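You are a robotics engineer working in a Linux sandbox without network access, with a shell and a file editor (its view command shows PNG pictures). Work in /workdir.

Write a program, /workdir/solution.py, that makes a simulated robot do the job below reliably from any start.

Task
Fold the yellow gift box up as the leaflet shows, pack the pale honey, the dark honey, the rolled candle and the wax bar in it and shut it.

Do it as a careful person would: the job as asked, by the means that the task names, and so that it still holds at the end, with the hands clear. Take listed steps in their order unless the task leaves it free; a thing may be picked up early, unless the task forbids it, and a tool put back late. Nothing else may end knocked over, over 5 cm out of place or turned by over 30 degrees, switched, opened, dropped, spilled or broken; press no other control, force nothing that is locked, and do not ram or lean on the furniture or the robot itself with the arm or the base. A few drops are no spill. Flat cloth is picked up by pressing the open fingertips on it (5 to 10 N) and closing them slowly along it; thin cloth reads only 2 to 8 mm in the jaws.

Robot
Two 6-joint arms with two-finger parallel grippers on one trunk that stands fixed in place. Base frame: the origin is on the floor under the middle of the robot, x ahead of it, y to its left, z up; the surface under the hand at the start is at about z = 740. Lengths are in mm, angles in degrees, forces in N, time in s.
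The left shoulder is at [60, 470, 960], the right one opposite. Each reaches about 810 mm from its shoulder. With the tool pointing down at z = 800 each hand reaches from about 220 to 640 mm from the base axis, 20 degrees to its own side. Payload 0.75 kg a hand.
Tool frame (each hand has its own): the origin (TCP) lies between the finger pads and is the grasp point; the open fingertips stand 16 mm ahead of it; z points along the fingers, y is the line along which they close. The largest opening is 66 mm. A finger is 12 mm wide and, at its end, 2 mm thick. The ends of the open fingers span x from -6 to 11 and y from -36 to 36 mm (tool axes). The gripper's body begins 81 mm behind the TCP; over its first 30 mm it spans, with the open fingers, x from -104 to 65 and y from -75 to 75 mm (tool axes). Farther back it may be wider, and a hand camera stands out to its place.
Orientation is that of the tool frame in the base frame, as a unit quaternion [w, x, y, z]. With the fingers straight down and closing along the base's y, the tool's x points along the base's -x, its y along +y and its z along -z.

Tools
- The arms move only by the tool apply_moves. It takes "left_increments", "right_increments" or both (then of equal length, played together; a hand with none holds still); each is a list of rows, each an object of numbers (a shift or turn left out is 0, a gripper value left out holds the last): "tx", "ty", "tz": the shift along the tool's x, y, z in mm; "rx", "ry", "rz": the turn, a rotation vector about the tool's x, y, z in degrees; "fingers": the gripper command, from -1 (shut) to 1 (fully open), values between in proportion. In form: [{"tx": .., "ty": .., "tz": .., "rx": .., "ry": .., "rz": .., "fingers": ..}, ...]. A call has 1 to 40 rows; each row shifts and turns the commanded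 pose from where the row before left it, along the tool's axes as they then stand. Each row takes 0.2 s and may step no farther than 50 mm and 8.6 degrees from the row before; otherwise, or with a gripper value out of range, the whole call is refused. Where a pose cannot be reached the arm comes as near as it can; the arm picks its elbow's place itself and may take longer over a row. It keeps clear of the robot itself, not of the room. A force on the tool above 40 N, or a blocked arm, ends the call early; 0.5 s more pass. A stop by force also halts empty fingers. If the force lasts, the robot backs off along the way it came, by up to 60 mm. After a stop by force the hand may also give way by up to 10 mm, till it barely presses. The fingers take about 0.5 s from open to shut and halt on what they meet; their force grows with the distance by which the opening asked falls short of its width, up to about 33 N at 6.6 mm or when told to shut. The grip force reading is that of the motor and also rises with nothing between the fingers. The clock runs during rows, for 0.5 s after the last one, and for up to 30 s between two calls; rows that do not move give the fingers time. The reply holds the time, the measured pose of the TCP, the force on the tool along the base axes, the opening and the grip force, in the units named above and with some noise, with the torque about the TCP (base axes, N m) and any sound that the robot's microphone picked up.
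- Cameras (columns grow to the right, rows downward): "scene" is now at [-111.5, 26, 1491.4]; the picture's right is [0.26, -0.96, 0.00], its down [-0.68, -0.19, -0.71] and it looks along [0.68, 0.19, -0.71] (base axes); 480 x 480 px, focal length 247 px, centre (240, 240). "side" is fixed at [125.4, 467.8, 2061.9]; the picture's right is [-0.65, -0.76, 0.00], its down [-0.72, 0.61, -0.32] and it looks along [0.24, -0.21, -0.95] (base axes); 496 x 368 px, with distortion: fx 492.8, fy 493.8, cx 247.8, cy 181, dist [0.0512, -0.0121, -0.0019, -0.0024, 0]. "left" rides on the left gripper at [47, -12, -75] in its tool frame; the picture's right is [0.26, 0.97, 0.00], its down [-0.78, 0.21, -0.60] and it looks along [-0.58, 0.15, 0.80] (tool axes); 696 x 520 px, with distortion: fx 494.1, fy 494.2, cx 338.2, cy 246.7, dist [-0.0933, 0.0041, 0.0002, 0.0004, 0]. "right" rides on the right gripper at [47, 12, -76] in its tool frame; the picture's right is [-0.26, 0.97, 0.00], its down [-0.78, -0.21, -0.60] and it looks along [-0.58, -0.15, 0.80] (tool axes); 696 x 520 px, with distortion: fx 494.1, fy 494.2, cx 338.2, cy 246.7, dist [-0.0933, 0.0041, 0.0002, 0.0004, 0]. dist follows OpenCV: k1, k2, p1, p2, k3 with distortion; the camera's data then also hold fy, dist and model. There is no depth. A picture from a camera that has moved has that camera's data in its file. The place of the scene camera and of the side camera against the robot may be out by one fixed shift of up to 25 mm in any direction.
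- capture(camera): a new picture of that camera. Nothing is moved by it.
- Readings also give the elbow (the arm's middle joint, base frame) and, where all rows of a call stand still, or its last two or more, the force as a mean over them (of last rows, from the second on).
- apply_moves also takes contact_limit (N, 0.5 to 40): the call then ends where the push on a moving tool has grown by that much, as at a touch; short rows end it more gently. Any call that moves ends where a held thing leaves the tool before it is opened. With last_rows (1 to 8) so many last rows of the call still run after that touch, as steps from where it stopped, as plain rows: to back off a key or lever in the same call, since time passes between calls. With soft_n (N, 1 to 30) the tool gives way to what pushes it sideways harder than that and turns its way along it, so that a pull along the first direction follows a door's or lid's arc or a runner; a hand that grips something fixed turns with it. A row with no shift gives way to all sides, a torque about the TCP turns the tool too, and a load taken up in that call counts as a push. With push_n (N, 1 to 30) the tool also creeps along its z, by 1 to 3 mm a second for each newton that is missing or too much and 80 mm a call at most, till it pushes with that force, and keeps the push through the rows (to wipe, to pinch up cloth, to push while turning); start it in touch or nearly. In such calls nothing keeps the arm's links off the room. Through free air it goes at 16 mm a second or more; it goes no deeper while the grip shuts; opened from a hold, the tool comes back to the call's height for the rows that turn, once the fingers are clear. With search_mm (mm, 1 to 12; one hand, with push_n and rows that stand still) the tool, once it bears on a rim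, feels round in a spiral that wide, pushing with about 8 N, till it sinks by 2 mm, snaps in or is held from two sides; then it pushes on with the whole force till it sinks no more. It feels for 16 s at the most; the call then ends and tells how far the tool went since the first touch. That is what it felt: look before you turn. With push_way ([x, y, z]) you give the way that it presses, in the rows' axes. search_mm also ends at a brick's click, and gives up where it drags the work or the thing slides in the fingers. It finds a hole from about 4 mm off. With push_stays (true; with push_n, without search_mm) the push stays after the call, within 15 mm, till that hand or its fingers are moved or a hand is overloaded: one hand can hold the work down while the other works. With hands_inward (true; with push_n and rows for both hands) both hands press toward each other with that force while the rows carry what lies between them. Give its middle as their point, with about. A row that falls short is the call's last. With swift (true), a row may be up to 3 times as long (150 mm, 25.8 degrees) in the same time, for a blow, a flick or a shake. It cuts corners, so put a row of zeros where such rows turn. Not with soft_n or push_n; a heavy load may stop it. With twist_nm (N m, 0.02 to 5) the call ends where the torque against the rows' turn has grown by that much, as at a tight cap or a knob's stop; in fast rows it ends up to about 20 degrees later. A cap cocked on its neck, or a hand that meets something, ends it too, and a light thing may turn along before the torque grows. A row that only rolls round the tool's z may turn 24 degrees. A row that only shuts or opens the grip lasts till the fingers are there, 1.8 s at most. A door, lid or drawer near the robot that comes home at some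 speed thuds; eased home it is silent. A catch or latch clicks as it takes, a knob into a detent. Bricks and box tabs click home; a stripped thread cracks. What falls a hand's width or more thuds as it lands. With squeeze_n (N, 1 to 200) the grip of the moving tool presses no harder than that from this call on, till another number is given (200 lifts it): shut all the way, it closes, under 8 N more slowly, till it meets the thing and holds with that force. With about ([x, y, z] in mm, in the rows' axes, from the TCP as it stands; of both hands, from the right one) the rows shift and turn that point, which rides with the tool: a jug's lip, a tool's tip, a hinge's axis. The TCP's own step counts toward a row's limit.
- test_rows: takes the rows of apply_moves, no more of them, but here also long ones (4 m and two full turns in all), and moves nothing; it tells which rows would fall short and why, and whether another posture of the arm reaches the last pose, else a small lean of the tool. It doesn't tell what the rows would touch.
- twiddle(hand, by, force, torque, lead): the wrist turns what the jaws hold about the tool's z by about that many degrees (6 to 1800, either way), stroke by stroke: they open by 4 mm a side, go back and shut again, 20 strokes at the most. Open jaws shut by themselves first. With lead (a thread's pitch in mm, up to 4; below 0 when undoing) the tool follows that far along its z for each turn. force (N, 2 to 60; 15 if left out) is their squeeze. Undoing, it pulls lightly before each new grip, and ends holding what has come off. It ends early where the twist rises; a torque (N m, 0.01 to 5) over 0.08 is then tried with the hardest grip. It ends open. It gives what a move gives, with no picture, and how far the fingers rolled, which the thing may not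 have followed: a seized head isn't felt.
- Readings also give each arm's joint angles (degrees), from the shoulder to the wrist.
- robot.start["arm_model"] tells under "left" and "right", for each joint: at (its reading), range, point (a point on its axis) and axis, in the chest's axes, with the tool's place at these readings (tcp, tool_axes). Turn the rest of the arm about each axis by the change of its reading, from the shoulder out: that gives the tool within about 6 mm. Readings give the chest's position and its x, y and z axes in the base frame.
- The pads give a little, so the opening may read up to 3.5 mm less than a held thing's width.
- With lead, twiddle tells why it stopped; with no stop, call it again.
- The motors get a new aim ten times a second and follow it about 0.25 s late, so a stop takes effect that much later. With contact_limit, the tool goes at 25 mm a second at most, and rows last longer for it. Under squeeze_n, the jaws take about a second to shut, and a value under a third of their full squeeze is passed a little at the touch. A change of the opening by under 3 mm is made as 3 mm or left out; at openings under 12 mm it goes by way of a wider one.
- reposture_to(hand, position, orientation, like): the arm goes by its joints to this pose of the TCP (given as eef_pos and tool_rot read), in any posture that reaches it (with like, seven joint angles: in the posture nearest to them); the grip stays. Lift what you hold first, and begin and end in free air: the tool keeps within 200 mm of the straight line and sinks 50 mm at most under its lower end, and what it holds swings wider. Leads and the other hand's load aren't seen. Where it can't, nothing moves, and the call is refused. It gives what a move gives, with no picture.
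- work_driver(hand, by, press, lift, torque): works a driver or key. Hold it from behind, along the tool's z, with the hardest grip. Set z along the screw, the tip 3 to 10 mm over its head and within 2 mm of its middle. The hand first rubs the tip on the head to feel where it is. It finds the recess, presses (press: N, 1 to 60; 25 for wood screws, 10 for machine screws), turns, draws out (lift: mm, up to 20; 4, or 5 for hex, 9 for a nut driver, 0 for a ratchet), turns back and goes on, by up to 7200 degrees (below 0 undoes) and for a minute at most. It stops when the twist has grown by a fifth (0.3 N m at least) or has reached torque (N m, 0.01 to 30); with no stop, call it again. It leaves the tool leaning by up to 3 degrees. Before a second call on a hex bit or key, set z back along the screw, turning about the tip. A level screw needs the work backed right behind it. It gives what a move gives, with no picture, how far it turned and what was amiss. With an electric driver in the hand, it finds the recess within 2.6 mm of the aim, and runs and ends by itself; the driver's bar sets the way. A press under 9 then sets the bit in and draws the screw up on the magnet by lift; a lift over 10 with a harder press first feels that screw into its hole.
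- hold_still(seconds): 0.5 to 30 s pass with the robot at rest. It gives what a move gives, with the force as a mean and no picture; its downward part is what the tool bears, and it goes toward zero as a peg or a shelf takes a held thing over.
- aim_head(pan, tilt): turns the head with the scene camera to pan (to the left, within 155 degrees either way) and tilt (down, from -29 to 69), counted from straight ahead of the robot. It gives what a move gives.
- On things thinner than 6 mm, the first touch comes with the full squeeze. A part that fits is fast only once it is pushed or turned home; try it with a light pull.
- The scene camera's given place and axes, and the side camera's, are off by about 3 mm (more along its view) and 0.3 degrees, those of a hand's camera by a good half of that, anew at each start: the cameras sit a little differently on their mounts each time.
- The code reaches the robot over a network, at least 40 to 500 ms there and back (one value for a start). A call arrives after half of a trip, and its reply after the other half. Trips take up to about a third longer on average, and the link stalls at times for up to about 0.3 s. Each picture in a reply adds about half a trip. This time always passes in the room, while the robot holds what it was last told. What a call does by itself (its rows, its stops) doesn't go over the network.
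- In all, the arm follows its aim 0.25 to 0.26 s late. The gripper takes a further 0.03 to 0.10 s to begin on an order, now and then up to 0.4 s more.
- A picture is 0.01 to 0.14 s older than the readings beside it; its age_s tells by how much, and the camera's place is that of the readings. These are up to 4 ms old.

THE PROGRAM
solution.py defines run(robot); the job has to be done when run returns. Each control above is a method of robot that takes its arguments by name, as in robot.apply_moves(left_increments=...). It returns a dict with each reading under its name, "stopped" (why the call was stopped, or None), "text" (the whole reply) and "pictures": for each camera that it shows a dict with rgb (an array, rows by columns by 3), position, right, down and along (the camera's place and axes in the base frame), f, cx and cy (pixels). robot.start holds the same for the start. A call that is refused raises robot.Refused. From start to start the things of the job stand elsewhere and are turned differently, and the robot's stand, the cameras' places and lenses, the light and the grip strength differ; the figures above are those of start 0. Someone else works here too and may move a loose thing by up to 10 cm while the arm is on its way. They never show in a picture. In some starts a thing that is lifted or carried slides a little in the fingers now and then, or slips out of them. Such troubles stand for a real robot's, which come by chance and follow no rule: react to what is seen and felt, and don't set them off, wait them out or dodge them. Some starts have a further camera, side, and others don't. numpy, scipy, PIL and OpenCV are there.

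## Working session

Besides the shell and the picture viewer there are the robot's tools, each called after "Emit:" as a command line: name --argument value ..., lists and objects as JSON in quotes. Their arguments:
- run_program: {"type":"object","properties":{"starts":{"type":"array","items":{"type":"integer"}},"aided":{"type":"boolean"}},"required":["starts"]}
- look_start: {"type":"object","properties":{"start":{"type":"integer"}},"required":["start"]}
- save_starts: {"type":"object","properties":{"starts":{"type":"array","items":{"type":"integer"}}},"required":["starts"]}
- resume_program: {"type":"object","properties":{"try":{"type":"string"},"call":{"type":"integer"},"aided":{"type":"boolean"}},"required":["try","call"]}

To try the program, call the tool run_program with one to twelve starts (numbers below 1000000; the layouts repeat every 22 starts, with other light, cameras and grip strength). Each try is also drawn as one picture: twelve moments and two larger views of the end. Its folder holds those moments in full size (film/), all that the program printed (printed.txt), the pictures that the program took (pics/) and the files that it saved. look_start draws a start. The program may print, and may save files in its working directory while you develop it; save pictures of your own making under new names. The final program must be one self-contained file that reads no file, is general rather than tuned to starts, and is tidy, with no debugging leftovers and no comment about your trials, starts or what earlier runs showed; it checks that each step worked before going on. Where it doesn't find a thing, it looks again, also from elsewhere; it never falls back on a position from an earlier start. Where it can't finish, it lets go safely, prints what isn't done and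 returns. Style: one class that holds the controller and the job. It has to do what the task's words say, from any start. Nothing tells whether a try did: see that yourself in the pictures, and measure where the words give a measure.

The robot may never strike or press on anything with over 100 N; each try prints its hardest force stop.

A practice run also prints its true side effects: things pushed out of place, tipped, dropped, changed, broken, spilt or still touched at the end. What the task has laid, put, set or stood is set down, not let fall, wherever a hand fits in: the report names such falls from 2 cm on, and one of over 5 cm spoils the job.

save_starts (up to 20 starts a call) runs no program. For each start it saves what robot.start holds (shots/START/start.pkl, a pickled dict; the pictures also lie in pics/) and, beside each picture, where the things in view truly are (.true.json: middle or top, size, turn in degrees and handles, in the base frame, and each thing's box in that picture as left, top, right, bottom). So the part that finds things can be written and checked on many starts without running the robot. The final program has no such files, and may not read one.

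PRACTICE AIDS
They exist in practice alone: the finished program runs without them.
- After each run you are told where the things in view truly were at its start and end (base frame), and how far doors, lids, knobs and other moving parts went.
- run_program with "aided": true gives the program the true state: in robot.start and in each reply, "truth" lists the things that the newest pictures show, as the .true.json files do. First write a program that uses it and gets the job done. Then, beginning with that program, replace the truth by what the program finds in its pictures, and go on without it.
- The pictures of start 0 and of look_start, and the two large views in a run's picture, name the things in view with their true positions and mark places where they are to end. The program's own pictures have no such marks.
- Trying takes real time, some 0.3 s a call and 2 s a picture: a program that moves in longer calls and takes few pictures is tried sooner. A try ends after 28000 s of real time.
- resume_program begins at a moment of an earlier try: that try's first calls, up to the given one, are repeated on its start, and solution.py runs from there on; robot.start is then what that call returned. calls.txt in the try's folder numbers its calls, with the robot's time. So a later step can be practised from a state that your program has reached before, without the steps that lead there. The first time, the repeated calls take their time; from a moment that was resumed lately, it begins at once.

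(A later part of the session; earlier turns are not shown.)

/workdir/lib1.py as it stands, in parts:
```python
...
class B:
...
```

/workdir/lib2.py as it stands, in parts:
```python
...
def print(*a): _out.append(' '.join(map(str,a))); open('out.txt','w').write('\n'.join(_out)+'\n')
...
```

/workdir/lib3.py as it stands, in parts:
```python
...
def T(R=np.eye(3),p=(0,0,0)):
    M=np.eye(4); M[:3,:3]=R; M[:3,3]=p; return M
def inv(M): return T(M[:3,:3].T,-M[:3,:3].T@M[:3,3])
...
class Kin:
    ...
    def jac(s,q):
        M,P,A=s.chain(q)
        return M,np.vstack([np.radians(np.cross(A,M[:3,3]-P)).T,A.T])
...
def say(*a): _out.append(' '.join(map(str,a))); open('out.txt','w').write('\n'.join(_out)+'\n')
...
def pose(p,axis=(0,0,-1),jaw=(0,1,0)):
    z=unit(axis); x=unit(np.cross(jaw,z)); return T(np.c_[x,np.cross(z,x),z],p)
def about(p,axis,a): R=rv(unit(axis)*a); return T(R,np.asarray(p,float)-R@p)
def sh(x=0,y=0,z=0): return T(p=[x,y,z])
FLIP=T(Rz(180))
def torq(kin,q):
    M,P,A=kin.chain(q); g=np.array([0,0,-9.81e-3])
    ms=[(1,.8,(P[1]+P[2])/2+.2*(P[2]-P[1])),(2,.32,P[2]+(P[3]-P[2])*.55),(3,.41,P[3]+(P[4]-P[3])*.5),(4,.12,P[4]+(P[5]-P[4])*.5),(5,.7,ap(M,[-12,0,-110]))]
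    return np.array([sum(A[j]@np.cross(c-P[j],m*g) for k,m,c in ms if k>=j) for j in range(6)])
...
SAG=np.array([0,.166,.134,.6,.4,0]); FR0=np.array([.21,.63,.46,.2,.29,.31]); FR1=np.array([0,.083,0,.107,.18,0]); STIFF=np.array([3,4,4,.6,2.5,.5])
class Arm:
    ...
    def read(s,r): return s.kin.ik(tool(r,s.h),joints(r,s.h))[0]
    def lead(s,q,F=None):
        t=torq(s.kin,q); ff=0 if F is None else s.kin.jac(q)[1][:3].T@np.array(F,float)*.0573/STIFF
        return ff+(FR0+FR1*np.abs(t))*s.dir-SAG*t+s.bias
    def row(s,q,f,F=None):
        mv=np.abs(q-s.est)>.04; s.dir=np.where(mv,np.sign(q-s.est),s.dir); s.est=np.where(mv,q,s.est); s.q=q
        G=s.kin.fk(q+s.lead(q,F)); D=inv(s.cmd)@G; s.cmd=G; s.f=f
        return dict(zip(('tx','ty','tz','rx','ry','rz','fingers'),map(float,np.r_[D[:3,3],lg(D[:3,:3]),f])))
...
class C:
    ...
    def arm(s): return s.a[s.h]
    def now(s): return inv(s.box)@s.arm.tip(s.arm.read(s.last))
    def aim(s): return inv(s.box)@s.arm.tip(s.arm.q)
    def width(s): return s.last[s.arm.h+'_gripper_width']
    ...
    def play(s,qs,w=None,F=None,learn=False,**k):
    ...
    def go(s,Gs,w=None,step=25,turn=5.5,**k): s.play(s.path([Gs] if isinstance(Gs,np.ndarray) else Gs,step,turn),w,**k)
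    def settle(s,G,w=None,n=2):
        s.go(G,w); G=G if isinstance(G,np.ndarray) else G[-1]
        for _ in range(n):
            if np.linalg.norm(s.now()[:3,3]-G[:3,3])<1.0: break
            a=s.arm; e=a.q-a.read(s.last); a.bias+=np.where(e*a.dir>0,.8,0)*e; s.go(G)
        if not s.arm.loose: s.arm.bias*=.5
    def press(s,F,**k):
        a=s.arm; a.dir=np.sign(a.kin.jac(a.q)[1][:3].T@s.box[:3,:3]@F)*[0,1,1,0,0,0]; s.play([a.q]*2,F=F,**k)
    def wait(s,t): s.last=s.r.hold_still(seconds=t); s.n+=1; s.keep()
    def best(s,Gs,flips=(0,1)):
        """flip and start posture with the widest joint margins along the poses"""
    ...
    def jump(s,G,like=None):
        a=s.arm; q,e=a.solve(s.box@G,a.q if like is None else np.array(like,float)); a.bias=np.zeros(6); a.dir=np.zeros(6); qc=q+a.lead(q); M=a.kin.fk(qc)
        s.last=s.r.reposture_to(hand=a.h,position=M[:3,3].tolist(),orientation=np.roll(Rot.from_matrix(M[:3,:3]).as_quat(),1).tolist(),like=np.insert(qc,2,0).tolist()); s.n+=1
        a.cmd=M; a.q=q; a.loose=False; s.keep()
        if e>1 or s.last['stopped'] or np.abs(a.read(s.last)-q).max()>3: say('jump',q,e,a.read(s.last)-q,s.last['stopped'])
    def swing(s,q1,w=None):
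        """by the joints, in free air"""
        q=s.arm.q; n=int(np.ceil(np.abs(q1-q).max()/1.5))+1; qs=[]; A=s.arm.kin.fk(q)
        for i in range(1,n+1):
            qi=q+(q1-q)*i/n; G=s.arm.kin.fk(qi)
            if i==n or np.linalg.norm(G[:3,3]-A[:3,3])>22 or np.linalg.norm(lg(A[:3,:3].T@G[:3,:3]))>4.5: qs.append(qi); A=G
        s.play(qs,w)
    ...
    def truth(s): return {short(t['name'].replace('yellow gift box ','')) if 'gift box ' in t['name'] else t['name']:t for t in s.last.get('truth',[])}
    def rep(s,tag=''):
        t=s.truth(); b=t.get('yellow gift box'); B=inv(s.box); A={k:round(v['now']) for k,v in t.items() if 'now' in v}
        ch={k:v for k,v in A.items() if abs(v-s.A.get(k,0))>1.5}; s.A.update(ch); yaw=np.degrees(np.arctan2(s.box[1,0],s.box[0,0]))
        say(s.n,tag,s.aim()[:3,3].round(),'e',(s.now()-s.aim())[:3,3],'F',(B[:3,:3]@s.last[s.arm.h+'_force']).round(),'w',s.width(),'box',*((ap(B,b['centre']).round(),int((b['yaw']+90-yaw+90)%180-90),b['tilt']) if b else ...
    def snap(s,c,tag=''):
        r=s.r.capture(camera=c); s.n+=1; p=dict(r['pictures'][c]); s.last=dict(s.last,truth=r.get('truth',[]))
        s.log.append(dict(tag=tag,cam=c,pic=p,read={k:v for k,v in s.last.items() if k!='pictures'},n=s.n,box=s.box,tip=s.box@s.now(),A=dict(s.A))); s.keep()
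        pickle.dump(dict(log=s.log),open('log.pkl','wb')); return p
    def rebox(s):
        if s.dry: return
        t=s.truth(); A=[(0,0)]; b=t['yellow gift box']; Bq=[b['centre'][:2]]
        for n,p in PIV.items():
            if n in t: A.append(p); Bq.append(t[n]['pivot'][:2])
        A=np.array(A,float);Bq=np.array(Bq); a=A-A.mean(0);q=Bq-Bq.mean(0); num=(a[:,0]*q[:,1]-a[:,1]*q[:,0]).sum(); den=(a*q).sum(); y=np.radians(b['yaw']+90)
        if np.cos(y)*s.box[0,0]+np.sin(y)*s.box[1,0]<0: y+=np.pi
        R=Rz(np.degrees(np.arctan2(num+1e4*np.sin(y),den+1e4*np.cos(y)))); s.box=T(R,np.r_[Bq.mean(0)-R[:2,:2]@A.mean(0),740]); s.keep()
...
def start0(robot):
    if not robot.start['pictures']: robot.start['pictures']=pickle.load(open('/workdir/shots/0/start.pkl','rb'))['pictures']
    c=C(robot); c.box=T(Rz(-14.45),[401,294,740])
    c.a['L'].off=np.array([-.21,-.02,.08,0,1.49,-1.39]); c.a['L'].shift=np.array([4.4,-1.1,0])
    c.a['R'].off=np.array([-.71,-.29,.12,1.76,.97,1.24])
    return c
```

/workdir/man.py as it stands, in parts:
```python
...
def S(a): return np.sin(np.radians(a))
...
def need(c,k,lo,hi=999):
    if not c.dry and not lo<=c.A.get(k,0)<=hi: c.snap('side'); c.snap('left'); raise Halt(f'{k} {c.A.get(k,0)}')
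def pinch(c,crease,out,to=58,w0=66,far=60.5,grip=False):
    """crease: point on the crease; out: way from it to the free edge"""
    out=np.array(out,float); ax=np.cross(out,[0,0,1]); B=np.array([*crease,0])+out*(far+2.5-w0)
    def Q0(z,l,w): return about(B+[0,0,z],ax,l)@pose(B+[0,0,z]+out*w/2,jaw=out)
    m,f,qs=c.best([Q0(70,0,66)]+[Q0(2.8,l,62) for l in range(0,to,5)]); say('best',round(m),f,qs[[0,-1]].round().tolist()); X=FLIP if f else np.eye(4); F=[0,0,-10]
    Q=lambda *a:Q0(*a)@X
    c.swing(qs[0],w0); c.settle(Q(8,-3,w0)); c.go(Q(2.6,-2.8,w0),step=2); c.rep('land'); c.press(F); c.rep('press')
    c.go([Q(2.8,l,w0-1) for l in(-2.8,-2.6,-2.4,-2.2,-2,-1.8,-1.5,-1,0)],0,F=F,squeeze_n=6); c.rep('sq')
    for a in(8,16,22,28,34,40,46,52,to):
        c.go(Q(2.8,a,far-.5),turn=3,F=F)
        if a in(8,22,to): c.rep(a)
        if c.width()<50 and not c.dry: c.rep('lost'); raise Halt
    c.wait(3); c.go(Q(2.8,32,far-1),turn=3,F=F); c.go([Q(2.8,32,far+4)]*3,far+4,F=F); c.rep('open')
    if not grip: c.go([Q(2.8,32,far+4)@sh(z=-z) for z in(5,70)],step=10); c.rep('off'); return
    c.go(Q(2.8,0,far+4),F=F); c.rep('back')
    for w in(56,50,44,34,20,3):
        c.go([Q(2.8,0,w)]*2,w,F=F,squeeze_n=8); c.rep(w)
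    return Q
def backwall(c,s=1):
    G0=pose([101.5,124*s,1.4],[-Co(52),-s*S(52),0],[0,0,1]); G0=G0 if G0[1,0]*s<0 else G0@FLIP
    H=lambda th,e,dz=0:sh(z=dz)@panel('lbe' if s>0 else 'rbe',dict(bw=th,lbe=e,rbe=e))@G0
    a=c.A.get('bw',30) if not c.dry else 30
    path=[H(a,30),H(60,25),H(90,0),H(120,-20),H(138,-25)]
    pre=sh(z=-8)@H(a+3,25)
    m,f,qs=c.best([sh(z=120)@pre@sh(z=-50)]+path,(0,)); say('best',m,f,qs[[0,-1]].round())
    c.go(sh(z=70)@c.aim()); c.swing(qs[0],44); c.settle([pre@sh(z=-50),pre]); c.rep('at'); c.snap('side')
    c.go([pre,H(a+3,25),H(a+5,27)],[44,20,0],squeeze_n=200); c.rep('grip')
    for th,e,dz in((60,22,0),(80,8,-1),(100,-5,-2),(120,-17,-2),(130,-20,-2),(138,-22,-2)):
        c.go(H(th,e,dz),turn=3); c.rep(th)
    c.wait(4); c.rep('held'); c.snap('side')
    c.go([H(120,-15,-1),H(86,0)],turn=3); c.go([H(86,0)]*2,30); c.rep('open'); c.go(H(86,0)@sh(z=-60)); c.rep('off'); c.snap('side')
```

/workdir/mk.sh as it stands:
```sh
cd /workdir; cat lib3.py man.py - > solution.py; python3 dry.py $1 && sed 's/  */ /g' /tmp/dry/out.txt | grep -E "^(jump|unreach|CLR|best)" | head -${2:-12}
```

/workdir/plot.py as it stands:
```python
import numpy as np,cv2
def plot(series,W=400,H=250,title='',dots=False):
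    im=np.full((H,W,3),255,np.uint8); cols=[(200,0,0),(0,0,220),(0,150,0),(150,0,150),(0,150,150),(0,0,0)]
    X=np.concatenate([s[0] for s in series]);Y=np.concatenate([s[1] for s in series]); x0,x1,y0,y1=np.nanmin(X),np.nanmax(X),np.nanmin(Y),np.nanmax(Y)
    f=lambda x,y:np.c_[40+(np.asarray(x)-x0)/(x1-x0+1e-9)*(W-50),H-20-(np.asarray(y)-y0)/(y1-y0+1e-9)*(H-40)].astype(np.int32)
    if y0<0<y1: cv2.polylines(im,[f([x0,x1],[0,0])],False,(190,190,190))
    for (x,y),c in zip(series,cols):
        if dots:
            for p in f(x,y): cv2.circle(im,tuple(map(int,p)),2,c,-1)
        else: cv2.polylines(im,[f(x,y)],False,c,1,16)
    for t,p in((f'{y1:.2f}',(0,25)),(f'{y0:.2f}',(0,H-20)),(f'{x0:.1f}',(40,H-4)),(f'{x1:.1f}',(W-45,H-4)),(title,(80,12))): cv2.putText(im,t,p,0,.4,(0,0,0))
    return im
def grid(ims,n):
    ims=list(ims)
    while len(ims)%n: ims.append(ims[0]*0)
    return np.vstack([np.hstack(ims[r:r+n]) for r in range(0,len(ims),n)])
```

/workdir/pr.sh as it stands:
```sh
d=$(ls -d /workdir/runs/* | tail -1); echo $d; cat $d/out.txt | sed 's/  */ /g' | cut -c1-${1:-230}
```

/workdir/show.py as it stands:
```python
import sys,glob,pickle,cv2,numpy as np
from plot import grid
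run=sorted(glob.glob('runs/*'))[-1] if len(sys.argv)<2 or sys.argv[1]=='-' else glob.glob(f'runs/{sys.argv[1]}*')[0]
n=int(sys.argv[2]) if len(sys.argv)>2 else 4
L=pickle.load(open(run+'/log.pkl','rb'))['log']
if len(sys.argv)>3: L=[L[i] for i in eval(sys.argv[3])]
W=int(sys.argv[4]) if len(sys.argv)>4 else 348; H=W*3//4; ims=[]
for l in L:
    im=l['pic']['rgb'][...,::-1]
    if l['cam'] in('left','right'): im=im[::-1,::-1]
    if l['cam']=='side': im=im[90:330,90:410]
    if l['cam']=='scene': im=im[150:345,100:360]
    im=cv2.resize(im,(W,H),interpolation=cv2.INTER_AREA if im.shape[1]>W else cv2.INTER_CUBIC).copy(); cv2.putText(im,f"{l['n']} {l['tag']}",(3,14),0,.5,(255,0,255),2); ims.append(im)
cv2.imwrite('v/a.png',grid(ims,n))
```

Emit:
resume_program --try "026_start0" --call 1 --aided true

```text
start 0: the program crashed; ended at 1 s after 0 calls; force stops 0; side effects: none; picture: runs/027_start0/film.png
truly, at the start (base frame, mm): yellow gift box middle [401.0, 294.0, 741.0], turned -104.0 degrees; pale honey middle [479.0, -148.0, 767.0], turned 146.0 degrees; yellow gift box inside top [405.0, 293.0, 743.0], turned -104.0 degrees; dark honey middle [413.0, -103.0, 767.0], turned 146.0 degrees; rolled candle middle [536.0, -65.0, 765.0], turned 146.0 degrees; wax bar middle [469.0, -20.0, 758.0], turned -124.0 degrees; yellow gift box right outer wall middle [370.0, 173.0, 741.0], turned to -0.0 degrees (shut 90.0, open 0.0); yellow gift box right front ear middle [288.0, 204.0, 741.0], turned to -0.0 degrees (shut 90.0, open 0.0); honey gift fittings board middle [474.0, -84.0, 744.0], turned 146.0 degrees; yellow gift box right wall top middle [361.0, 139.0, 741.0], turned to 0.0 degrees (shut 90.0, open 0.0); yellow gift box front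 wall middle [316.0, 316.0, 741.0], turned to 0.0 degrees (shut 90.0, open 0.0); yellow gift box right back ear middle [456.0, 161.0, 741.0], turned to 0.0 degrees (shut 90.0, open 0.0); yellow gift box right inner wall middle [353.0, 106.0, 741.0], turned to 0.0 degrees (shut 90.0, open 0.0); yellow gift box back wall middle [486.0, 272.0, 741.0], turned to -0.0 degrees (shut 90.0, open 0.0); yellow gift box left front ear middle [345.0, 427.0, 741.0], turned to -0.0 degrees (shut 90.0, open 0.0); yellow gift box left outer wall middle [432.0, 415.0, 741.0], turned to -0.0 degrees (shut 90.0, open 0.0)
truly, at the end (base frame, mm): yellow gift box middle [401.0, 294.0, 741.0], turned -104.0 degrees; pale honey middle [479.0, -148.0, 767.0], turned 146.0 degrees; yellow gift box inside top [405.0, 293.0, 743.0], turned -104.0 degrees; dark honey middle [413.0, -103.0, 767.0], turned 146.0 degrees; rolled candle middle [536.0, -65.0, 765.0], turned 146.0 degrees; wax bar middle [469.0, -20.0, 758.0], turned -124.0 degrees; yellow gift box right outer wall middle [370.0, 173.0, 741.0], turned to -0.0 degrees (shut 90.0, open 0.0); yellow gift box right front ear middle [288.0, 204.0, 741.0], turned to -0.0 degrees (shut 90.0, open 0.0); honey gift fittings board middle [474.0, -84.0, 744.0], turned 146.0 degrees; yellow gift box right wall top middle [361.0, 139.0, 741.0], turned to 0.0 degrees (shut 90.0, open 0.0); yellow gift box front wall middle [316.0, 316.0, 741.0], turned to 0.0 degrees (shut 90.0, open 0.0); yellow gift box right back ear middle [456.0, 161.0, 741.0], turned to 0.0 degrees (shut 90.0, open 0.0); yellow gift box right inner wall middle [353.0, 106.0, 741.0], turned to 0.0 degrees (shut 90.0, open 0.0); yellow gift box back wall middle [486.0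, 272.0, 741.0], turned to -0.0 degrees (shut 90.0, open 0.0); yellow gift box left front ear middle [345.0, 427.0, 741.0], turned to -0.0 degrees (shut 90.0, open 0.0); yellow gift box left outer wall middle [432.0, 415.0, 741.0], turned to -0.0 degrees (shut 90.0, open 0.0)
truly, parts that move: yellow gift box right outer wall turns from 90 (shut) to 0 (open) degrees: -0 at the start, -0 to -0 on the way, -0 at the end; yellow gift box right front ear turns from 90 (shut) to 0 (open) degrees: -0 at the start, -0 to -0 on the way, -0 at the end; yellow gift box right wall top turns from 90 (shut) to 0 (open) degrees: 0 at the start, 0 to 0 on the way, 0 at the end; yellow gift box front wall turns from 90 (shut) to 0 (open) degrees: 0 at the start, 0 to 0 on the way, 0 at the end; yellow gift box right back ear turns from 90 (shut) to 0 (open) degrees: 0 at the start, 0 to 0 on the way, 0 at the end; yellow gift box right inner wall turns from 90 (shut) to 0 (open) degrees: 0 at the start, 0 to 0 on the way, 0 at the end; yellow gift box back wall turns from 90 (shut) to 0 (open) degrees: -0 at the start, -0 to -0 on the way, -0 at the end; yellow gift box left front ear turns from 90 (shut) to 0 (open) degrees: -0 at the start, -0 to -0 on the way, -0 at the end
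Traceback (most recent call last):
  File "solution.py", line 213, in run
    try: job(robot)
         ~~~^^^^^^^
  File "solution.py", line 256, in job
    c=start0(robot); c.jump(c.aim())
  File "solution.py", line 207, in start0
    c=C(robot); c.box=T(Rz(-14.45),[401,294,740])
  File "solution.py", line 124, in __init__
    else: s.a={h[0].upper():Arm(robot.start,h) for h in('left','right')}
                            ~~~^^^^^^^^^^^^^^^
  File "solution.py", line 103, in __init__
    s.h=h; s.kin=Kin(start,h); s.cmd=tool(start,h); s.cam=inv(s.cmd)@campose(start['pictures'][h]); s.loose=True
                                                                             ~~~~~~~~~~~~~~~~~^^^
KeyError: 'left'
```

```bash
cd /workdir; ./pr.sh 200; python3 show.py - 3
```

```text
/workdir/runs/027_start0cat: /workdir/runs/027_start0/out.txt: No such file or directory
Traceback (most recent call last):
  File "/workdir/show.py", line 5, in <module>
    L=pickle.load(open(run+'/log.pkl','rb'))['log']
                  ~~~~^^^^^^^^^^^^^^^^^^^^^
FileNotFoundError: [Errno 2] No such file or directory: 'runs/027_start0/log.pkl'
```

```bash
cd /workdir; sed -i "s/    if not robot.start\['pictures'\]: robot/    if 'left' not in robot.start['pictures']: robot/" lib3.py solution.py; grep -c "'left' not in" solution.py
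```

```text
1
```

Emit:
resume_program --try "026_start0" --call 1 --aided true

```text
start 0: the program ran to its end; ended at 18 s after 9 calls; force stops 0; side effects: none; picture: runs/028_start0/film.png
truly, at the start (base frame, mm): yellow gift box middle [401.0, 294.0, 741.0], turned -104.0 degrees; pale honey middle [479.0, -148.0, 767.0], turned 146.0 degrees; yellow gift box inside top [405.0, 293.0, 743.0], turned -104.0 degrees; dark honey middle [413.0, -103.0, 767.0], turned 146.0 degrees; rolled candle middle [536.0, -65.0, 765.0], turned 146.0 degrees; wax bar middle [469.0, -20.0, 758.0], turned -124.0 degrees; yellow gift box right outer wall middle [370.0, 173.0, 741.0], turned to -0.0 degrees (shut 90.0, open 0.0); yellow gift box right front ear middle [288.0, 204.0, 741.0], turned to -0.0 degrees (shut 90.0, open 0.0); honey gift fittings board middle [474.0, -84.0, 744.0], turned 146.0 degrees; yellow gift box right wall top middle [361.0, 139.0, 741.0], turned to 0.0 degrees (shut 90.0, open 0.0); yellow gift box front wall middle [316.0, 316.0, 741.0], turned to 0.0 degrees (shut 90.0, open 0.0); yellow gift box right back ear middle [456.0, 161.0, 741.0], turned to 0.0 degrees (shut 90.0, open 0.0); yellow gift box right inner wall middle [353.0, 106.0, 741.0], turned to 0.0 degrees (shut 90.0, open 0.0); yellow gift box back wall middle [486.0, 272.0, 741.0], turned to -0.0 degrees (shut 90.0, open 0.0); yellow gift box left front ear middle [345.0, 427.0, 741.0], turned to -0.0 degrees (shut 90.0, open 0.0); yellow gift box left outer wall middle [432.0, 415.0, 741.0], turned to -0.0 degrees (shut 90.0, open 0.0)
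truly, at the end (base frame, mm): yellow gift box middle [398.0, 294.0, 742.0], turned -104.0 degrees; pale honey middle [479.0, -148.0, 767.0], turned 146.0 degrees; yellow gift box inside top [402.0, 293.0, 744.0], turned -104.0 degrees; dark honey middle [413.0, -103.0, 767.0], turned 146.0 degrees; rolled candle middle [536.0, -65.0, 765.0], turned 146.0 degrees; wax bar middle [469.0, -20.0, 758.0], turned -124.0 degrees; yellow gift box right back ear middle [455.0, 162.0, 743.0], turned to 1.8 degrees (shut 90.0, open 0.0); yellow gift box right outer wall middle [369.0, 173.0, 742.0], turned to -0.1 degrees (shut 90.0, open 0.0); yellow gift box right wall top middle [360.0, 139.0, 742.0], turned to 0.0 degrees (shut 90.0, open 0.0); yellow gift box right lid wing middle [543.0, 151.0, 743.0], turned to -0.0 degrees (shut 90.0, open 0.0); yellow gift box back wall middle [484.0, 274.0, 742.0], turned to -0.2 degrees (shut 90.0, open 0.0); yellow gift box right inner wall middle [352.0, 106.0, 742.0], turned to 0.0 degrees (shut 90.0, open 0.0); yellow gift box lid middle [568.0, 253.0, 742.0], turned to 0.2 degrees (shut 90.0, open 0.0); yellow gift box right front ear middle [287.0, 203.0, 742.0], turned to 0.0 degrees (shut 90.0, open 0.0); yellow gift box front wall middle [313.0, 315.0, 742.0], turned to 0.1 degrees (shut 90.0, open 0.0); yellow gift box tuck flap middle [648.0, 234.0, 742.0], turned to -0.1 degrees (shut 90.0, open 0.0)
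truly, parts that move: yellow gift box right outer wall turns from 90 (shut) to 0 (open) degrees: -0 at the start, -0.1 to -0 on the way, -0.1 at the end; yellow gift box right front ear turns from 90 (shut) to 0 (open) degrees: -0 at the start, -0 to -0 on the way, 0 at the end; yellow gift box right wall top turns from 90 (shut) to 0 (open) degrees: 0 at the start, 0 to 0 on the way, 0 at the end; yellow gift box front wall turns from 90 (shut) to 0 (open) degrees: 0 at the start, 0 to 0.1 on the way, 0.1 at the end; yellow gift box right back ear turns from 90 (shut) to 0 (open) degrees: 0 at the start, -0.6 to 1.8 on the way, 1.8 at the end; yellow gift box right inner wall turns from 90 (shut) to 0 (open) degrees: 0 at the start, 0 to 0 on the way, 0 at the end; yellow gift box back wall turns from 90 (shut) to 0 (open) degrees: -0 at the start, -0.2 to 8 on the way, -0.2 at the end; yellow gift box left front ear turns from 90 (shut) to 0 (open) degrees: -0 at the start, -0 to -0 on the way, -0 at the end
```

```bash
cd /workdir; ./pr.sh 200; python3 show.py - 3
```

```text
/workdir/runs/028_start0
best 16 0 [[38.0, 37.0, 80.0, 0.0, 61.0, -66.0], [51.0, 35.0, 124.0, -130.0, 38.0, 72.0]]
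5 land [ 86. -104. 1.] e [1.9 1.4 0.4] F [-1. 0. 8.] w 65.5 box [ 0. -0. 1.] 0 0 
6 press [ 86. -104. 1.] e [1.6 1.4 0. ] F [-2. 2. 16.] w 66.1 box [ 0. -0. 1.] 0 0 
7 sq [ 86. -104. 3.] e [ 0.2 1.8 -0.2] F [11. -3. 4.] w 56.5 box [-3. 0. 2.] 0 0 bw=2
8 8 [ 83. -104. 7.] e [-1.4 1.6 -2.3] F [11. -2. 4.] w 56.2 box [-7. 0. 1.] 0 0 bw=8
9 STOP stopped in row 3 (left hand): the held thing left the tool; the commanded pose is now the measured one
9 lost [ 77. -102. 7.] e [0. 0. 0.] F [-3. 2. -1.] w 39.8 box [-4. -0. 2.] 0 0 rbe=2 bw=0
HALT Traceback (most recent call last):
  File "/workdir/show.py", line 5, in <module>
    L=pickle.load(open(run+'/log.pkl','rb'))['log']
                  ~~~~^^^^^^^^^^^^^^^^^^^^^
FileNotFoundError: [Errno 2] No such file or directory: 'runs/028_start0/log.pkl'
```

```bash
cd /workdir; python3 - <<'E'
s=open('lib3.py').read()
a=s.index("    def lead("); b=s.index("    def row(")
s=s[:a]+'''    def lead(s,q,F=None):
        t=torq(s.kin,q); ff=np.zeros(6) if F is None else s.kin.jac(q)[1][:3].T@np.array(F,float)*.0573; d=s.dir.copy()
        if F is not None: d[1:3]=np.clip(ff[1:3]/1.5,-1,1)
        return ff/STIFF+(FR0+FR1*np.abs(t-ff))*d-SAG*t+s.bias
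'''+s[b:]
s=s.replace("a=s.arm; a.dir=np.sign(a.kin.jac(a.q)[1][:3].T@s.box[:3,:3]@F)*[0,1,1,0,0,0]; s.play([a.q]*2,F=F,**k)","s.play([s.arm.q]*2,F=F,**k)")
open('lib3.py','w').write(s)
E
./mk.sh <<'E'
def job(robot):
    c=start0(robot); c.jump(c.aim())
    pinch(c,(56.5,-104),(1,0,0)); c.snap('side'); c.rep(); need(c,'bw',20); c.rebox()
    pinch(c,(-56.5,-40),(-1,0,0),far=63,grip=True); c.snap('side'); c.rep()
E
```

```text
dry ok 48
best 16 0 [[38.0, 37.0, 80.0, 0.0, 61.0, -66.0], [51.0, 35.0, 124.0, -130.0, 38.0, 72.0]]
best 18 0 [[38.0, 9.0, 129.0, 0.0, 41.0, 115.0], [29.0, 52.0, 82.0, 12.0, 98.0, 102.0]]
```

Emit:
resume_program --try "026_start0" --call 1 --aided true

```text
start 0: the program ran to its end; ended at 23 s after 9 calls; force stops 0; side effects: gift right side is still touched; picture: runs/029_start0/film.png
truly, at the start (base frame, mm): yellow gift box middle [401.0, 294.0, 741.0], turned -104.0 degrees; pale honey middle [479.0, -148.0, 767.0], turned 146.0 degrees; yellow gift box inside top [405.0, 293.0, 743.0], turned -104.0 degrees; dark honey middle [413.0, -103.0, 767.0], turned 146.0 degrees; rolled candle middle [536.0, -65.0, 765.0], turned 146.0 degrees; wax bar middle [469.0, -20.0, 758.0], turned -124.0 degrees; yellow gift box right outer wall middle [370.0, 173.0, 741.0], turned to -0.0 degrees (shut 90.0, open 0.0); yellow gift box right front ear middle [288.0, 204.0, 741.0], turned to -0.0 degrees (shut 90.0, open 0.0); honey gift fittings board middle [474.0, -84.0, 744.0], turned 146.0 degrees; yellow gift box right wall top middle [361.0, 139.0, 741.0], turned to 0.0 degrees (shut 90.0, open 0.0); yellow gift box front wall middle [316.0, 316.0, 741.0], turned to 0.0 degrees (shut 90.0, open 0.0); yellow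 gift box right back ear middle [456.0, 161.0, 741.0], turned to 0.0 degrees (shut 90.0, open 0.0); yellow gift box right inner wall middle [353.0, 106.0, 741.0], turned to 0.0 degrees (shut 90.0, open 0.0); yellow gift box back wall middle [486.0, 272.0, 741.0], turned to -0.0 degrees (shut 90.0, open 0.0); yellow gift box left front ear middle [345.0, 427.0, 741.0], turned to -0.0 degrees (shut 90.0, open 0.0); yellow gift box left outer wall middle [432.0, 415.0, 741.0], turned to -0.0 degrees (shut 90.0, open 0.0)
truly, at the end (base frame, mm): yellow gift box middle [402.0, 293.0, 741.0], turned -104.0 degrees; pale honey middle [479.0, -148.0, 767.0], turned 146.0 degrees; yellow gift box inside top [406.0, 292.0, 743.0], turned -104.0 degrees; dark honey middle [413.0, -103.0, 767.0], turned 146.0 degrees; rolled candle middle [536.0, -65.0, 765.0], turned 146.0 degrees; wax bar middle [469.0, -20.0, 758.0], turned -124.0 degrees; yellow gift box right back ear middle [459.0, 161.0, 743.0], turned to 1.4 degrees (shut 90.0, open 0.0); yellow gift box right outer wall middle [372.0, 172.0, 741.0], turned to -0.0 degrees (shut 90.0, open 0.0); yellow gift box right wall top middle [364.0, 138.0, 741.0], turned to 0.1 degrees (shut 90.0, open 0.0); yellow gift box right lid wing middle [547.0, 149.0, 743.0], turned to -0.0 degrees (shut 90.0, open 0.0); yellow gift box back wall middle [488.0, 272.0, 742.0], turned to 1.0 degrees (shut 90.0, open 0.0); yellow gift box right inner wall middle [356.0, 105.0, 742.0], turned to -0.0 degrees (shut 90.0, open 0.0); yellow gift box lid middle [572.0, 251.0, 743.0], turned to -0.9 degrees (shut 90.0, open 0.0); yellow gift box right front ear middle [291.0, 202.0, 742.0], turned to 0.1 degrees (shut 90.0, open 0.0); yellow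 gift box front wall middle [317.0, 314.0, 741.0], turned to -0.0 degrees (shut 90.0, open 0.0); yellow gift box tuck flap middle [652.0, 231.0, 743.0], turned to 0.3 degrees (shut 90.0, open 0.0)
truly, parts that move: yellow gift box right outer wall turns from 90 (shut) to 0 (open) degrees: -0 at the start, -0 to -0 on the way, -0 at the end; yellow gift box right front ear turns from 90 (shut) to 0 (open) degrees: -0 at the start, -0 to 0.1 on the way, 0.1 at the end; yellow gift box right wall top turns from 90 (shut) to 0 (open) degrees: 0 at the start, 0 to 0.1 on the way, 0.1 at the end; yellow gift box front wall turns from 90 (shut) to 0 (open) degrees: 0 at the start, 0 to 0 on the way, -0 at the end; yellow gift box right back ear turns from 90 (shut) to 0 (open) degrees: 0 at the start, 0 to 5.4 on the way, 1.4 at the end; yellow gift box right inner wall turns from 90 (shut) to 0 (open) degrees: 0 at the start, 0 to 0 on the way, -0 at the end; yellow gift box back wall turns from 90 (shut) to 0 (open) degrees: -0 at the start, -0 to 10.1 on the way, 1 at the end; yellow gift box left front ear turns from 90 (shut) to 0 (open) degrees: -0 at the start, -0 to -0 on the way, -0 at the end
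```

```bash
cd /workdir; ./pr.sh 200; python3 show.py - 3
```

```text
/workdir/runs/029_start0
best 16 0 [[38.0, 37.0, 80.0, 0.0, 61.0, -66.0], [51.0, 35.0, 124.0, -130.0, 38.0, 72.0]]
5 land [ 86. -104. 1.] e [1.9 1.4 0.4] F [-1. 0. 8.] w 65.5 box [ 0. -0. 1.] 0 0 
6 press [ 86. -104. 1.] e [ 1.7 1.4 -0. ] F [ 2. 1. 16.] w 65.9 box [ 0. -0. 2.] 0 0 
7 sq [ 86. -104. 3.] e [ 1.6 1.5 -0.5] F [10. -2. 18.] w 61.6 box [1. 0. 2.] 0 0 bw=2
8 8 [ 83. -104. 7.] e [ 3.7 1.3 -0.1] F [11. -1. 17.] w 61.4 box [1. 0. 2.] 0 0 rbe=5 bw=10
9 lost [ 82. -104. 11.] e [-1.2 1.5 -1.6] F [ 1. 0. 20.] w 49.3 box [1. 0. 2.] 0 0 rbe=1 bw=1
HALT Traceback (most recent call last):
  File "/workdir/show.py", line 5, in <module>
    L=pickle.load(open(run+'/log.pkl','rb'))['log']
                  ~~~~^^^^^^^^^^^^^^^^^^^^^
FileNotFoundError: [Errno 2] No such file or directory: 'runs/029_start0/log.pkl'
```

```bash
cd /workdir; python3 - <<'E'
s=open('lib3.py').read()
s=s.replace("; d=s.dir.copy()\n        if F is not None: d[1:3]=np.clip(ff[1:3]/1.5,-1,1)\n","; d=s.dir\n")
s=s.replace("mv=np.abs(q-s.est)>.04; s.dir=np.where(mv,np.sign(q-s.est),s.dir); s.est=np.where(mv,q,s.est); s.q=q","s.dir=np.clip(s.dir+(q-s.est)/(.06 if F is None else .4),-1,1); s.est=s.q=q")
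s=s.replace("s.play([s.arm.q]*2,F=F,**k)","a=s.arm; a.dir[1:3]=np.clip(a.kin.jac(a.q)[1][:3].T@s.box[:3,:3]@F*.0573,-1,1)[1:3]; s.play([a.q]*2,F=F,**k)")
s=s.replace("'w',s.width(),","'w',s.width(),'g',round(s.last[s.arm.h+'_grasp_force']),")
open('lib3.py','w').write(s)
s=open('man.py').read()
a=s.index("def pinch"); b=s.index("def backwall")
s=s[:a]+'''def pinch(c,crease,out,name,to=58,w0=66,far=60.5,grip=False,N=12,H=3,sq=8,da=6,first=True):
    """crease: point on the crease; out: way from it to the free edge"""
    out=np.array(out,float); ax=np.cross(out,[0,0,1]); B=np.array([*crease,0])+out*(far+2-w0)
    def Q0(z,l,w): return about(B+[0,0,z],ax,l)@pose(B+[0,0,z]+out*w/2,jaw=out)
    m,f,qs=c.best([Q0(70,0,66)]+[Q0(2.8,l,62) for l in range(0,to,5)]); say('best',round(m),f,N,H,sq,da); X=FLIP if f else np.eye(4); F=[0,0,-N]; FH=F-out*H
    Q=lambda *a:Q0(*a)@X
    c.swing(qs[0],w0); c.settle(Q(8,-3,w0)); c.go(Q(2.6,-2.8,w0),step=2); c.press(F); c.rep('press')
    d=c.now()[:3,3]-c.aim()[:3,3]; B[:2]+=0*d[:2]
    c.go([Q(2.8,l,w0-1) for l in(-2.8,-2.6,-2.4,-2.2,-2,-1.8,-1.5,-1,0)],0,F=FH,squeeze_n=sq); c.rep('sq'); tr=[]
    for a in np.r_[da:to-2:da,to]:
        c.go(Q(2.8,a,far-.5),turn=3,F=FH); t=c.truth()
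        tr.append(f"{a}:{t.get(name,{}).get('now',0):.0f},{c.width():.1f},{c.last['left_grasp_force']:.0f},{(c.now()-c.aim())[:3,3]@out:.1f}")
        if c.width()<50 and not c.dry:
            say(*tr); c.rep('lost'); c.go(sh(z=8)@c.aim(),66); c.go(Q(70,0,66))
            if c.arm.loose: c.jump(Q(70,0,66))
            c.snap('side'); c.rebox(); return None
    say(*tr)
    c.wait(3); c.go(Q(2.8,32,far-1),turn=3,F=F); c.go([Q(2.8,32,far+4)]*3,far+4,F=F); c.rep('open')
    if not grip: c.go([Q(2.8,32,far+4)@sh(z=-z) for z in(5,70)],step=10); c.rep('off'); return Q
    c.go(Q(2.8,0,far+4),F=F); c.rep('back')
    for w in(56,50,44,34,20,3):
        c.go([Q(2.8,0,w)]*2,w,F=F,squeeze_n=8); c.rep(w)
    return Q
'''+s[b:]
open('man.py','w').write(s)
E
./mk.sh <<'E'
def job(robot):
    c=start0(robot); c.jump(c.aim())
    for y,k in((-104,dict()),(-101,dict(sq=11,N=15,da=4)),(104,dict()),(101,dict(sq=11,N=15,da=4))):
        if pinch(c,(56.5,y),(1,0,0),'bw',**k): break
    c.snap('side'); c.rep(); need(c,'bw',20); c.rebox()
    for k in(dict(),dict(sq=11,N=15,da=4)):
        if pinch(c,(-56.5,-40),(-1,0,0),'fw',far=63,grip=True,**k): break
    c.snap('side'); c.rep()
E
```

```text
dry ok 50
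best 16 0 12 3 8 6
best 18 0 12 3 8 6
```

Emit:
resume_program --try "026_start0" --call 1 --aided true

```text
start 0: the program crashed; ended at 178 s after 98 calls; force stops 0; side effects: gift front is still touched; picture: runs/030_start0/film.png
truly, at the start (base frame, mm): yellow gift box middle [401.0, 294.0, 741.0], turned -104.0 degrees; pale honey middle [479.0, -148.0, 767.0], turned 146.0 degrees; yellow gift box inside top [405.0, 293.0, 743.0], turned -104.0 degrees; dark honey middle [413.0, -103.0, 767.0], turned 146.0 degrees; rolled candle middle [536.0, -65.0, 765.0], turned 146.0 degrees; wax bar middle [469.0, -20.0, 758.0], turned -124.0 degrees; yellow gift box right outer wall middle [370.0, 173.0, 741.0], turned to -0.0 degrees (shut 90.0, open 0.0); yellow gift box right front ear middle [288.0, 204.0, 741.0], turned to -0.0 degrees (shut 90.0, open 0.0); honey gift fittings board middle [474.0, -84.0, 744.0], turned 146.0 degrees; yellow gift box right wall top middle [361.0, 139.0, 741.0], turned to 0.0 degrees (shut 90.0, open 0.0); yellow gift box front wall middle [316.0, 316.0, 741.0], turned to 0.0 degrees (shut 90.0, open 0.0); yellow gift box right back ear middle [456.0, 161.0, 741.0], turned to 0.0 degrees (shut 90.0, open 0.0); yellow gift box right inner wall middle [353.0, 106.0, 741.0], turned to 0.0 degrees (shut 90.0, open 0.0); yellow gift box back wall middle [486.0, 272.0, 741.0], turned to -0.0 degrees (shut 90.0, open 0.0); yellow gift box left front ear middle [345.0, 427.0, 741.0], turned to -0.0 degrees (shut 90.0, open 0.0); yellow gift box left outer wall middle [432.0, 415.0, 741.0], turned to -0.0 degrees (shut 90.0, open 0.0)
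truly, at the end (base frame, mm): yellow gift box middle [385.0, 299.0, 741.0], turned -111.0 degrees; pale honey middle [479.0, -148.0, 767.0], turned 146.0 degrees; yellow gift box inside top [389.0, 297.0, 743.0], turned -111.0 degrees; dark honey middle [413.0, -103.0, 767.0], turned 146.0 degrees; rolled candle middle [536.0, -65.0, 765.0], turned 146.0 degrees; wax bar middle [469.0, -20.0, 758.0], turned -124.0 degrees; yellow gift box front wall middle [312.0, 327.0, 763.0], turned to 44.1 degrees (shut 90.0, open 0.0); yellow gift box right front ear middle [271.0, 219.0, 763.0], turned to 0.2 degrees (shut 90.0, open 0.0); yellow gift box right outer wall middle [341.0, 182.0, 742.0], turned to 0.4 degrees (shut 90.0, open 0.0); yellow gift box right wall top middle [328.0, 149.0, 742.0], turned to 0.2 degrees (shut 90.0, open 0.0); yellow gift box left front ear middle [354.0, 434.0, 763.0], turned to 0.4 degrees (shut 90.0, open 0.0); yellow gift box back wall middle [464.0, 268.0, 757.0], turned to 29.0 degrees (shut 90.0, open 0.0); yellow gift box right back ear middle [422.0, 162.0, 756.0], turned to -0.1 degrees (shut 90.0, open 0.0); yellow gift box right inner wall middle [316.0, 117.0, 742.0], turned to -0.0 degrees (shut 90.0, open 0.0); yellow gift box left outer wall middle [430.0, 415.0, 742.0], turned to 0.2 degrees (shut 90.0, open 0.0); yellow gift box left wall top middle [443.0, 448.0, 742.0], turned to 0.1 degrees (shut 90.0, open 0.0)
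truly, parts that move: yellow gift box right outer wall turns from 90 (shut) to 0 (open) degrees: -0 at the start, -0 to 0.7 on the way, 0.4 at the end; yellow gift box right front ear turns from 90 (shut) to 0 (open) degrees: -0 at the start, -0 to 0.2 on the way, 0.2 at the end; yellow gift box right wall top turns from 90 (shut) to 0 (open) degrees: 0 at the start, 0 to 0.2 on the way, 0.2 at the end; yellow gift box front wall turns from 90 (shut) to 0 (open) degrees: 0 at the start, 0 to 70.4 on the way, 44.1 at the end; yellow gift box right back ear turns from 90 (shut) to 0 (open) degrees: 0 at the start, -1 to 8.8 on the way, -0.1 at the end; yellow gift box right inner wall turns from 90 (shut) to 0 (open) degrees: 0 at the start, 0 to 0 on the way, -0 at the end; yellow gift box back wall turns from 90 (shut) to 0 (open) degrees: -0 at the start, -0 to 68.5 on the way, 29 at the end; yellow gift box left front ear turns from 90 (shut) to 0 (open) degrees: -0 at the start, -0 to 0.4 on the way, 0.4 at the end
Traceback (most recent call last):
  File "solution.py", line 213, in run
    try: job(robot)
         ~~~^^^^^^^
  File "solution.py", line 266, in job
    if pinch(c,(-56.5,-40),(-1,0,0),'fw',far=63,grip=True,**k): break
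       ~~~~~^^^^^^^^^^^^^^^^^^^^^^^^^^^^^^^^^^^^^^^^^^^^^^^^^^
  File "solution.py", line 241, in pinch
    c.wait(3); c.go(Q(2.8,32,far-1),turn=3,F=F); c.go([Q(2.8,32,far+4)]*3,far+4,F=F); c.rep('open')
                                                 ~~~~^^^^^^^^^^^^^^^^^^^^^^^^^^^^^^^
  File "solution.py", line 152, in go
    def go(s,Gs,w=None,step=25,turn=5.5,**k): s.play(s.path([Gs] if isinstance(Gs,np.ndarray) else Gs,step,turn),w,**k)
                                              ~~~~~~^^^^^^^^^^^^^^^^^^^^^^^^^^^^^^^^^^^^^^^^^^^^^^^^^^^^^^^^^^^^^^^^^^^
  File "solution.py", line 144, in play
    s.last=s.r.apply_moves(**{a.h+'_increments':[a.row(q,f,F) for q,f in zip(qs[i:i+40],fs[i:])]},**k); s.n+=1
           ~~~~~~~~~~~~~~~^^^^^^^^^^^^^^^^^^^^^^^^^^^^^^^^^^^^^^^^^^^^^^^^^^^^^^^^^^^^^^^^^^^^^^^^^^^^
Refused: 1.0303030303030303 is not a number from -1 to 1
```

```bash
cd /workdir; ./pr.sh 260; python3 show.py - 3
```

```text
/workdir/runs/030_start0
best 16 0 12 3 8 6
7 press [ 86. -104. 1.] e [-1. 0.7 0.1] F [ 6. -2. 18.] w 65.5 g 0 box [ 0. -0. 1.] 0 0 
8 sq [ 86. -104. 3.] e [-2.2 1. -0.6] F [13. -3. 9.] w 62.5 g 6 box [-3. 0. 2.] 0 0 bw=2
6:8,62.3,6,-2.3 12:13,61.9,5,-2.6 18:0,47.3,0,-7.7
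11 lost [ 82. -104. 12.] e [-7.7 1. -2. ] F [ 4. -1. 5.] w 47.3 g 0 box [-5. -0. 2.] 0 0 bw=0
best 16 0 15 3 11 4
20 press [ 86. -101. 1.] e [ 0.9 -0. -0.1] F [ 8. -3. 18.] w 65.9 g 0 box [ 0. -0. 2.] 0 0 
21 sq [ 86. -101. 3.] e [-2.3 0.7 -0.8] F [13. -3. 11.] w 62.6 g 9 box [-4. 1. 2.] 0 0 bw=2
32 STOP stopped in row 4 (left hand): the held thing left the tool; the commanded pose is now the measured one
4:6,62.3,9,-3.1 8:10,62.3,9,-3.0 12:14,61.9,10,-3.4 16:18,61.9,9,-3.4 20:22,61.7,9,-3.4 24:26,61.2,7,-3.6 28:27,56.2,9,-3.5 32:31,56.2,9,-3.6 36:35,56.2,10,-4.0 40:39,56.0,10,-5.0 44:14,21.1,0,0.0
32 lost [ 62. -97. 12.] e [0. 0. 0.] F [-2. 0. -0.] w 21.1 g 0 box [-8. 3. 11.] 0 9 bw=14
best 2 1 12 3 8 6
42 press [ 86. 104. 1.] e [-1. 0.4 0. ] F [ 5. 2. 21.] w 65.9 g 0 box [-2. 0. 6.] 0 5 bw=10
43 sq [ 86. 104. 3.] e [-2.4 0.2 -0.2] F [12. 2. 9.] w 59.2 g 4 box [-2. 0. 2.] 0 0 bw=13
6:19,58.1,7,-2.5 12:25,58.0,6,-2.8 18:31,57.8,4,-3.0 24:36,56.2,5,-3.2 30:41,54.7,6,-3.4 36:47,54.4,10,-6.0 42:53,54.4,9,-6.0 48:59,54.4,9,-5.6 54:65,54.7,6,-5.6 58:68,54.7,7,-5.5
56 open [ 80. 104. 20.] e [-3.6 0.8 0.3] F [-6. 1. 8.] w 59.9 g 0 box [-8. -1. 2.] 0 0 bw=42
57 off [ 43. 104. 79.] e [-1. -0.4 -1.5] F [ 8. -0. -5.] w 64.4 g 0 box [-7. -0. 2.] 0 0 bw=32
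58 [ 43. 104. 79.] e [-1. -0.4 -1.5] F [ 8. -0. -5.] w 64.4 g 0 box [-7. -0. 2.] 0 0 
best 22 0 12 3 8 6
64 press [-88. -40. 1.] e [ 0.2 -0. 0. ] F [ 4. -3. 29.] w 64.3 g 0 box [ 1. -0. 1.] 0 0 
65 sq [-88. -40. 3.] e [-0.9 0.2 -0.5] F [-9. 2. 13.] w 60.8 g 10 box [-1. 0. 1.] 0 0 fw=2
6:8,59.0,10,0.5 12:14,59.0,9,0.5 18:20,58.9,9,0.0 24:26,58.9,9,-0.2 30:32,58.9,9,-0.1 36:10,43.2,0,-1.7
71 lost [-81. -40. 21.] e [ 1.7 0.2 -3.7] F [-6. 0. 3.] w 43.2 g 0 box [ 1. -0. 2.] 0 0 fw=10
best 21 0 15 3 11 4
80 press [-88. -40. 1.] e [0.3 0.1 0.1] F [ 5. -3. 32.] w 65.9 g 0 box [0. 0. 2.] 0 0 bw=29
81 sq [-88. -40. 3.] e [-1. 0.2 -0.6] F [-13. 3. 20.] w 60.1 g 9 box [-2. 0. 2.] 0 0 
4:15,60.1,9,2.1 8:20,59.6,9,0.7 12:23,59.6,9,0.4 16:27,59.6,9,0.3 20:32,59.6,9,0.0 24:36,59.6,9,-0.2 28:40,59.0,9,0.0 32:43,59.0,9,-0.1 36:47,59.0,10,-0.3 40:51,58.9,10,-0.3 44:55,58.9,9,-0.2 48:59,58.7,9,-0.4 52:63,58.7,9,-0.6 58:70,55.8,9,-0.6
```

```bash
cd /workdir; cat > t7.py <<'E'
from lib3 import *
D=pickle.load(open('runs/024_start0/fr.pkl','rb'))
st=pickle.load(open('shots/0/start.pkl','rb')); kin=Kin(st,'left')
np.set_printoptions(precision=3)
Q=np.array([d[0] for d in D]); M=np.array([d[1] for d in D]); E=(M-Q)[1:]; S=np.sign(np.diff(Q,axis=0)); t=np.array([torq(kin,m) for m in M])[1:]
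W=np.array([(lambda Jm:Jm[:3].T@r['left_force']*.0573+Jm[3:].T@r['left_moment'])(kin.jac(m)[1]) for q,m,r in D])[1:]
for j in range(6):
    A=np.c_[E[:,j],t[:,j],S[:,j],S[:,j]*abs(t[:,j]),np.ones(len(E))]; x=np.linalg.lstsq(A,W[:,j],rcond=None)[0]; r=W[:,j]-A@x
    A2=np.c_[S[:,j],np.ones(len(E))]; x2=np.linalg.lstsq(A2,W[:,j],rcond=None)[0]
    A3=np.c_[E[:,j],t[:,j]]; x3=np.linalg.lstsq(A3,W[:,j],rcond=None)[0]
    print(j,x,r.std().round(3),'| band',x2,(W[:,j]-A2@x2).std().round(3),'|',x3,(W[:,j]-A3@x3).std().round(3))
E
python3 t7.py
```

```text
0 [0.07  0.    0.042 0.    0.022] 0.462 | band [0.027 0.021] 0.462 | [-0.063  0.   ] 0.463
1 [ 0.05   0.106 -1.041  0.096 -0.543] 0.714 | band [-0.433  0.244] 0.741 | [ 0.342 -0.016] 0.745
2 [ 1.07  -0.962 -0.652 -0.166  2.514] 0.929 | band [-1.641 -0.132] 0.997 | [ 2.763 -0.404] 1.161
3 [-0.273  0.286 -0.214  0.451 -0.06 ] 0.227 | band [-0.077 -0.043] 0.236 | [0.185 0.005] 0.243
4 [-0.844 -0.136 -0.34   0.995 -0.335] 1.34 | band [ 0.156 -0.184] 1.365 | [-0.652  0.658] 1.358
5 [-0.021  0.022 -0.017 -0.234 -0.006] 0.026 | band [-0.017 -0.004] 0.026 | [0.029 0.021] 0.03
```

```bash
cd /workdir; cat >> t7.py <<'E'
print()
Fr=np.array([r['left_force'] for q,m,r in D])[1:]; Mr=np.array([r['left_moment'] for q,m,r in D])[1:]
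Js=[kin.jac(m)[1] for m in M[1:]]
for name,X in(('S',S),('E',E-SAG*t)):
  for nm,f in(('pinv3',lambda Jm:np.linalg.pinv(Jm[:3].T*.0573)),('full',lambda Jm:np.linalg.inv(np.r_[Jm[:3]*.0573,Jm[3:]].T)[:3])):
    A=np.concatenate([np.c_[f(Jm)*x,f(Jm)[:,1:3]*tt[1:3],np.eye(3)] for Jm,x,tt in zip(Js,X,t)]); x=np.linalg.lstsq(A,Fr.ravel(),rcond=None)[0]
    print(name,nm,x,(Fr.ravel()-A@x).std().round(2),Fr.std().round(2))
E
python3 t7.py | tail -4
```

```text
S pinv3 [-0.008 -1.366 -2.575  0.011  0.08   0.     0.327  0.079 -0.753 -0.087  4.47 ] 2.66 4.83
S full [-0.155 -1.323 -0.742 -0.11  -0.202  0.029 -0.064 -0.145 -0.326 -0.026 -1.926] 1.14 4.83
E pinv3 [ 0.318  1.161  4.796  1.138  1.26  -0.     0.396  0.021 -1.597 -0.303  5.252] 2.79 4.83
E full [ 0.428  1.066  1.124 -0.707 -0.113  0.057 -0.231 -0.489 -2.335 -0.326 -5.137] 1.92 4.83
```

```bash
cd /workdir; sed -n '/^def run/,$p' runs/005_start0/solution.py | head -40; sed 's/  */ /g' runs/005_start0/printed.txt | cut -c1-150 | head -50
```

```text
def run(robot):
    b=B(robot); rng=np.random.default_rng(2); rec=[]
    b.go('left',T(Ry(-20)@DOWN,[420,300,830])); b.go('right',T(Rx(35)@Rz(90)@DOWN,[350,0,870]))
    q={h:b.kin[h].ik(b.cmd[h],joints(b.last,h))[0] for h in b.kin}; q0={h:q[h].copy() for h in q}
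    sg=rng.choice([-1,1],6)
    for i in range(110):
        if i%11==0: sg=-sg if i%22 else rng.choice([-1,1],6)*1
        for h in q:
            far=np.abs(q[h]-q0[h])>2.5
        rows={}
        for h in q:
            if i==66:
                b.go(h,T(Ry(-45)@DOWN,[600,300,880]) if h=='left' else T(Rx(45)@Rz(90)@DOWN,[350,160,900])); q[h]=b.kin[h].ik(b.cmd[h],joints(b.last,h))[0]
            q[h]=q[h]+sg*np.array([.12,.4,.4,.15,.2,.2]); G=b.kin[h].fk(q[h]); Dd=inv(b.cmd[h])@G; b.cmd[h]=G
            rows[h+'_increments']=[dict(zip(('tx','ty','tz','rx','ry','rz'),map(float,np.r_[Dd[:3,3],lg(Dd[:3,:3])])))]
        b.last=robot.apply_moves(**rows)
        rec.append({h:(q[h].copy(),joints(b.last,h),b.last[h+'_force'],b.last[h+'_moment'],tool(b.last,h)) for h in q})
    pickle.dump(rec,open('rec.pkl','wb'))
    b.go('left',T(Ry(33)@DOWN,[400,300,900]))
    for f in(1,.5,0,-.5,-.8,-1):
        b.send('left',[b.cmd['left']]*3,f); b.snap('left'); print(f,b.last['left_gripper_width'],b.last['left_grasp_force'])
    print(robot.test_rows(left_increments=[dict(tx=10)])['text'])
    print(robot.test_rows(left_increments=[dict(tx=-700)])['text'])
    b.save()
1 66.1 0.2
0.5 50.0 0.0
0 32.9 0.0
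-0.5 16.9 0.1
-0.8 5.9 0.1
-1 0.0 25.8
every row is in reach
left hand would fall short: row 1 (row 1: joint 2 at its end (1 is at the shoulder); short by 548.0 mm and 0.0 degrees; no clear posture reaches the l
```

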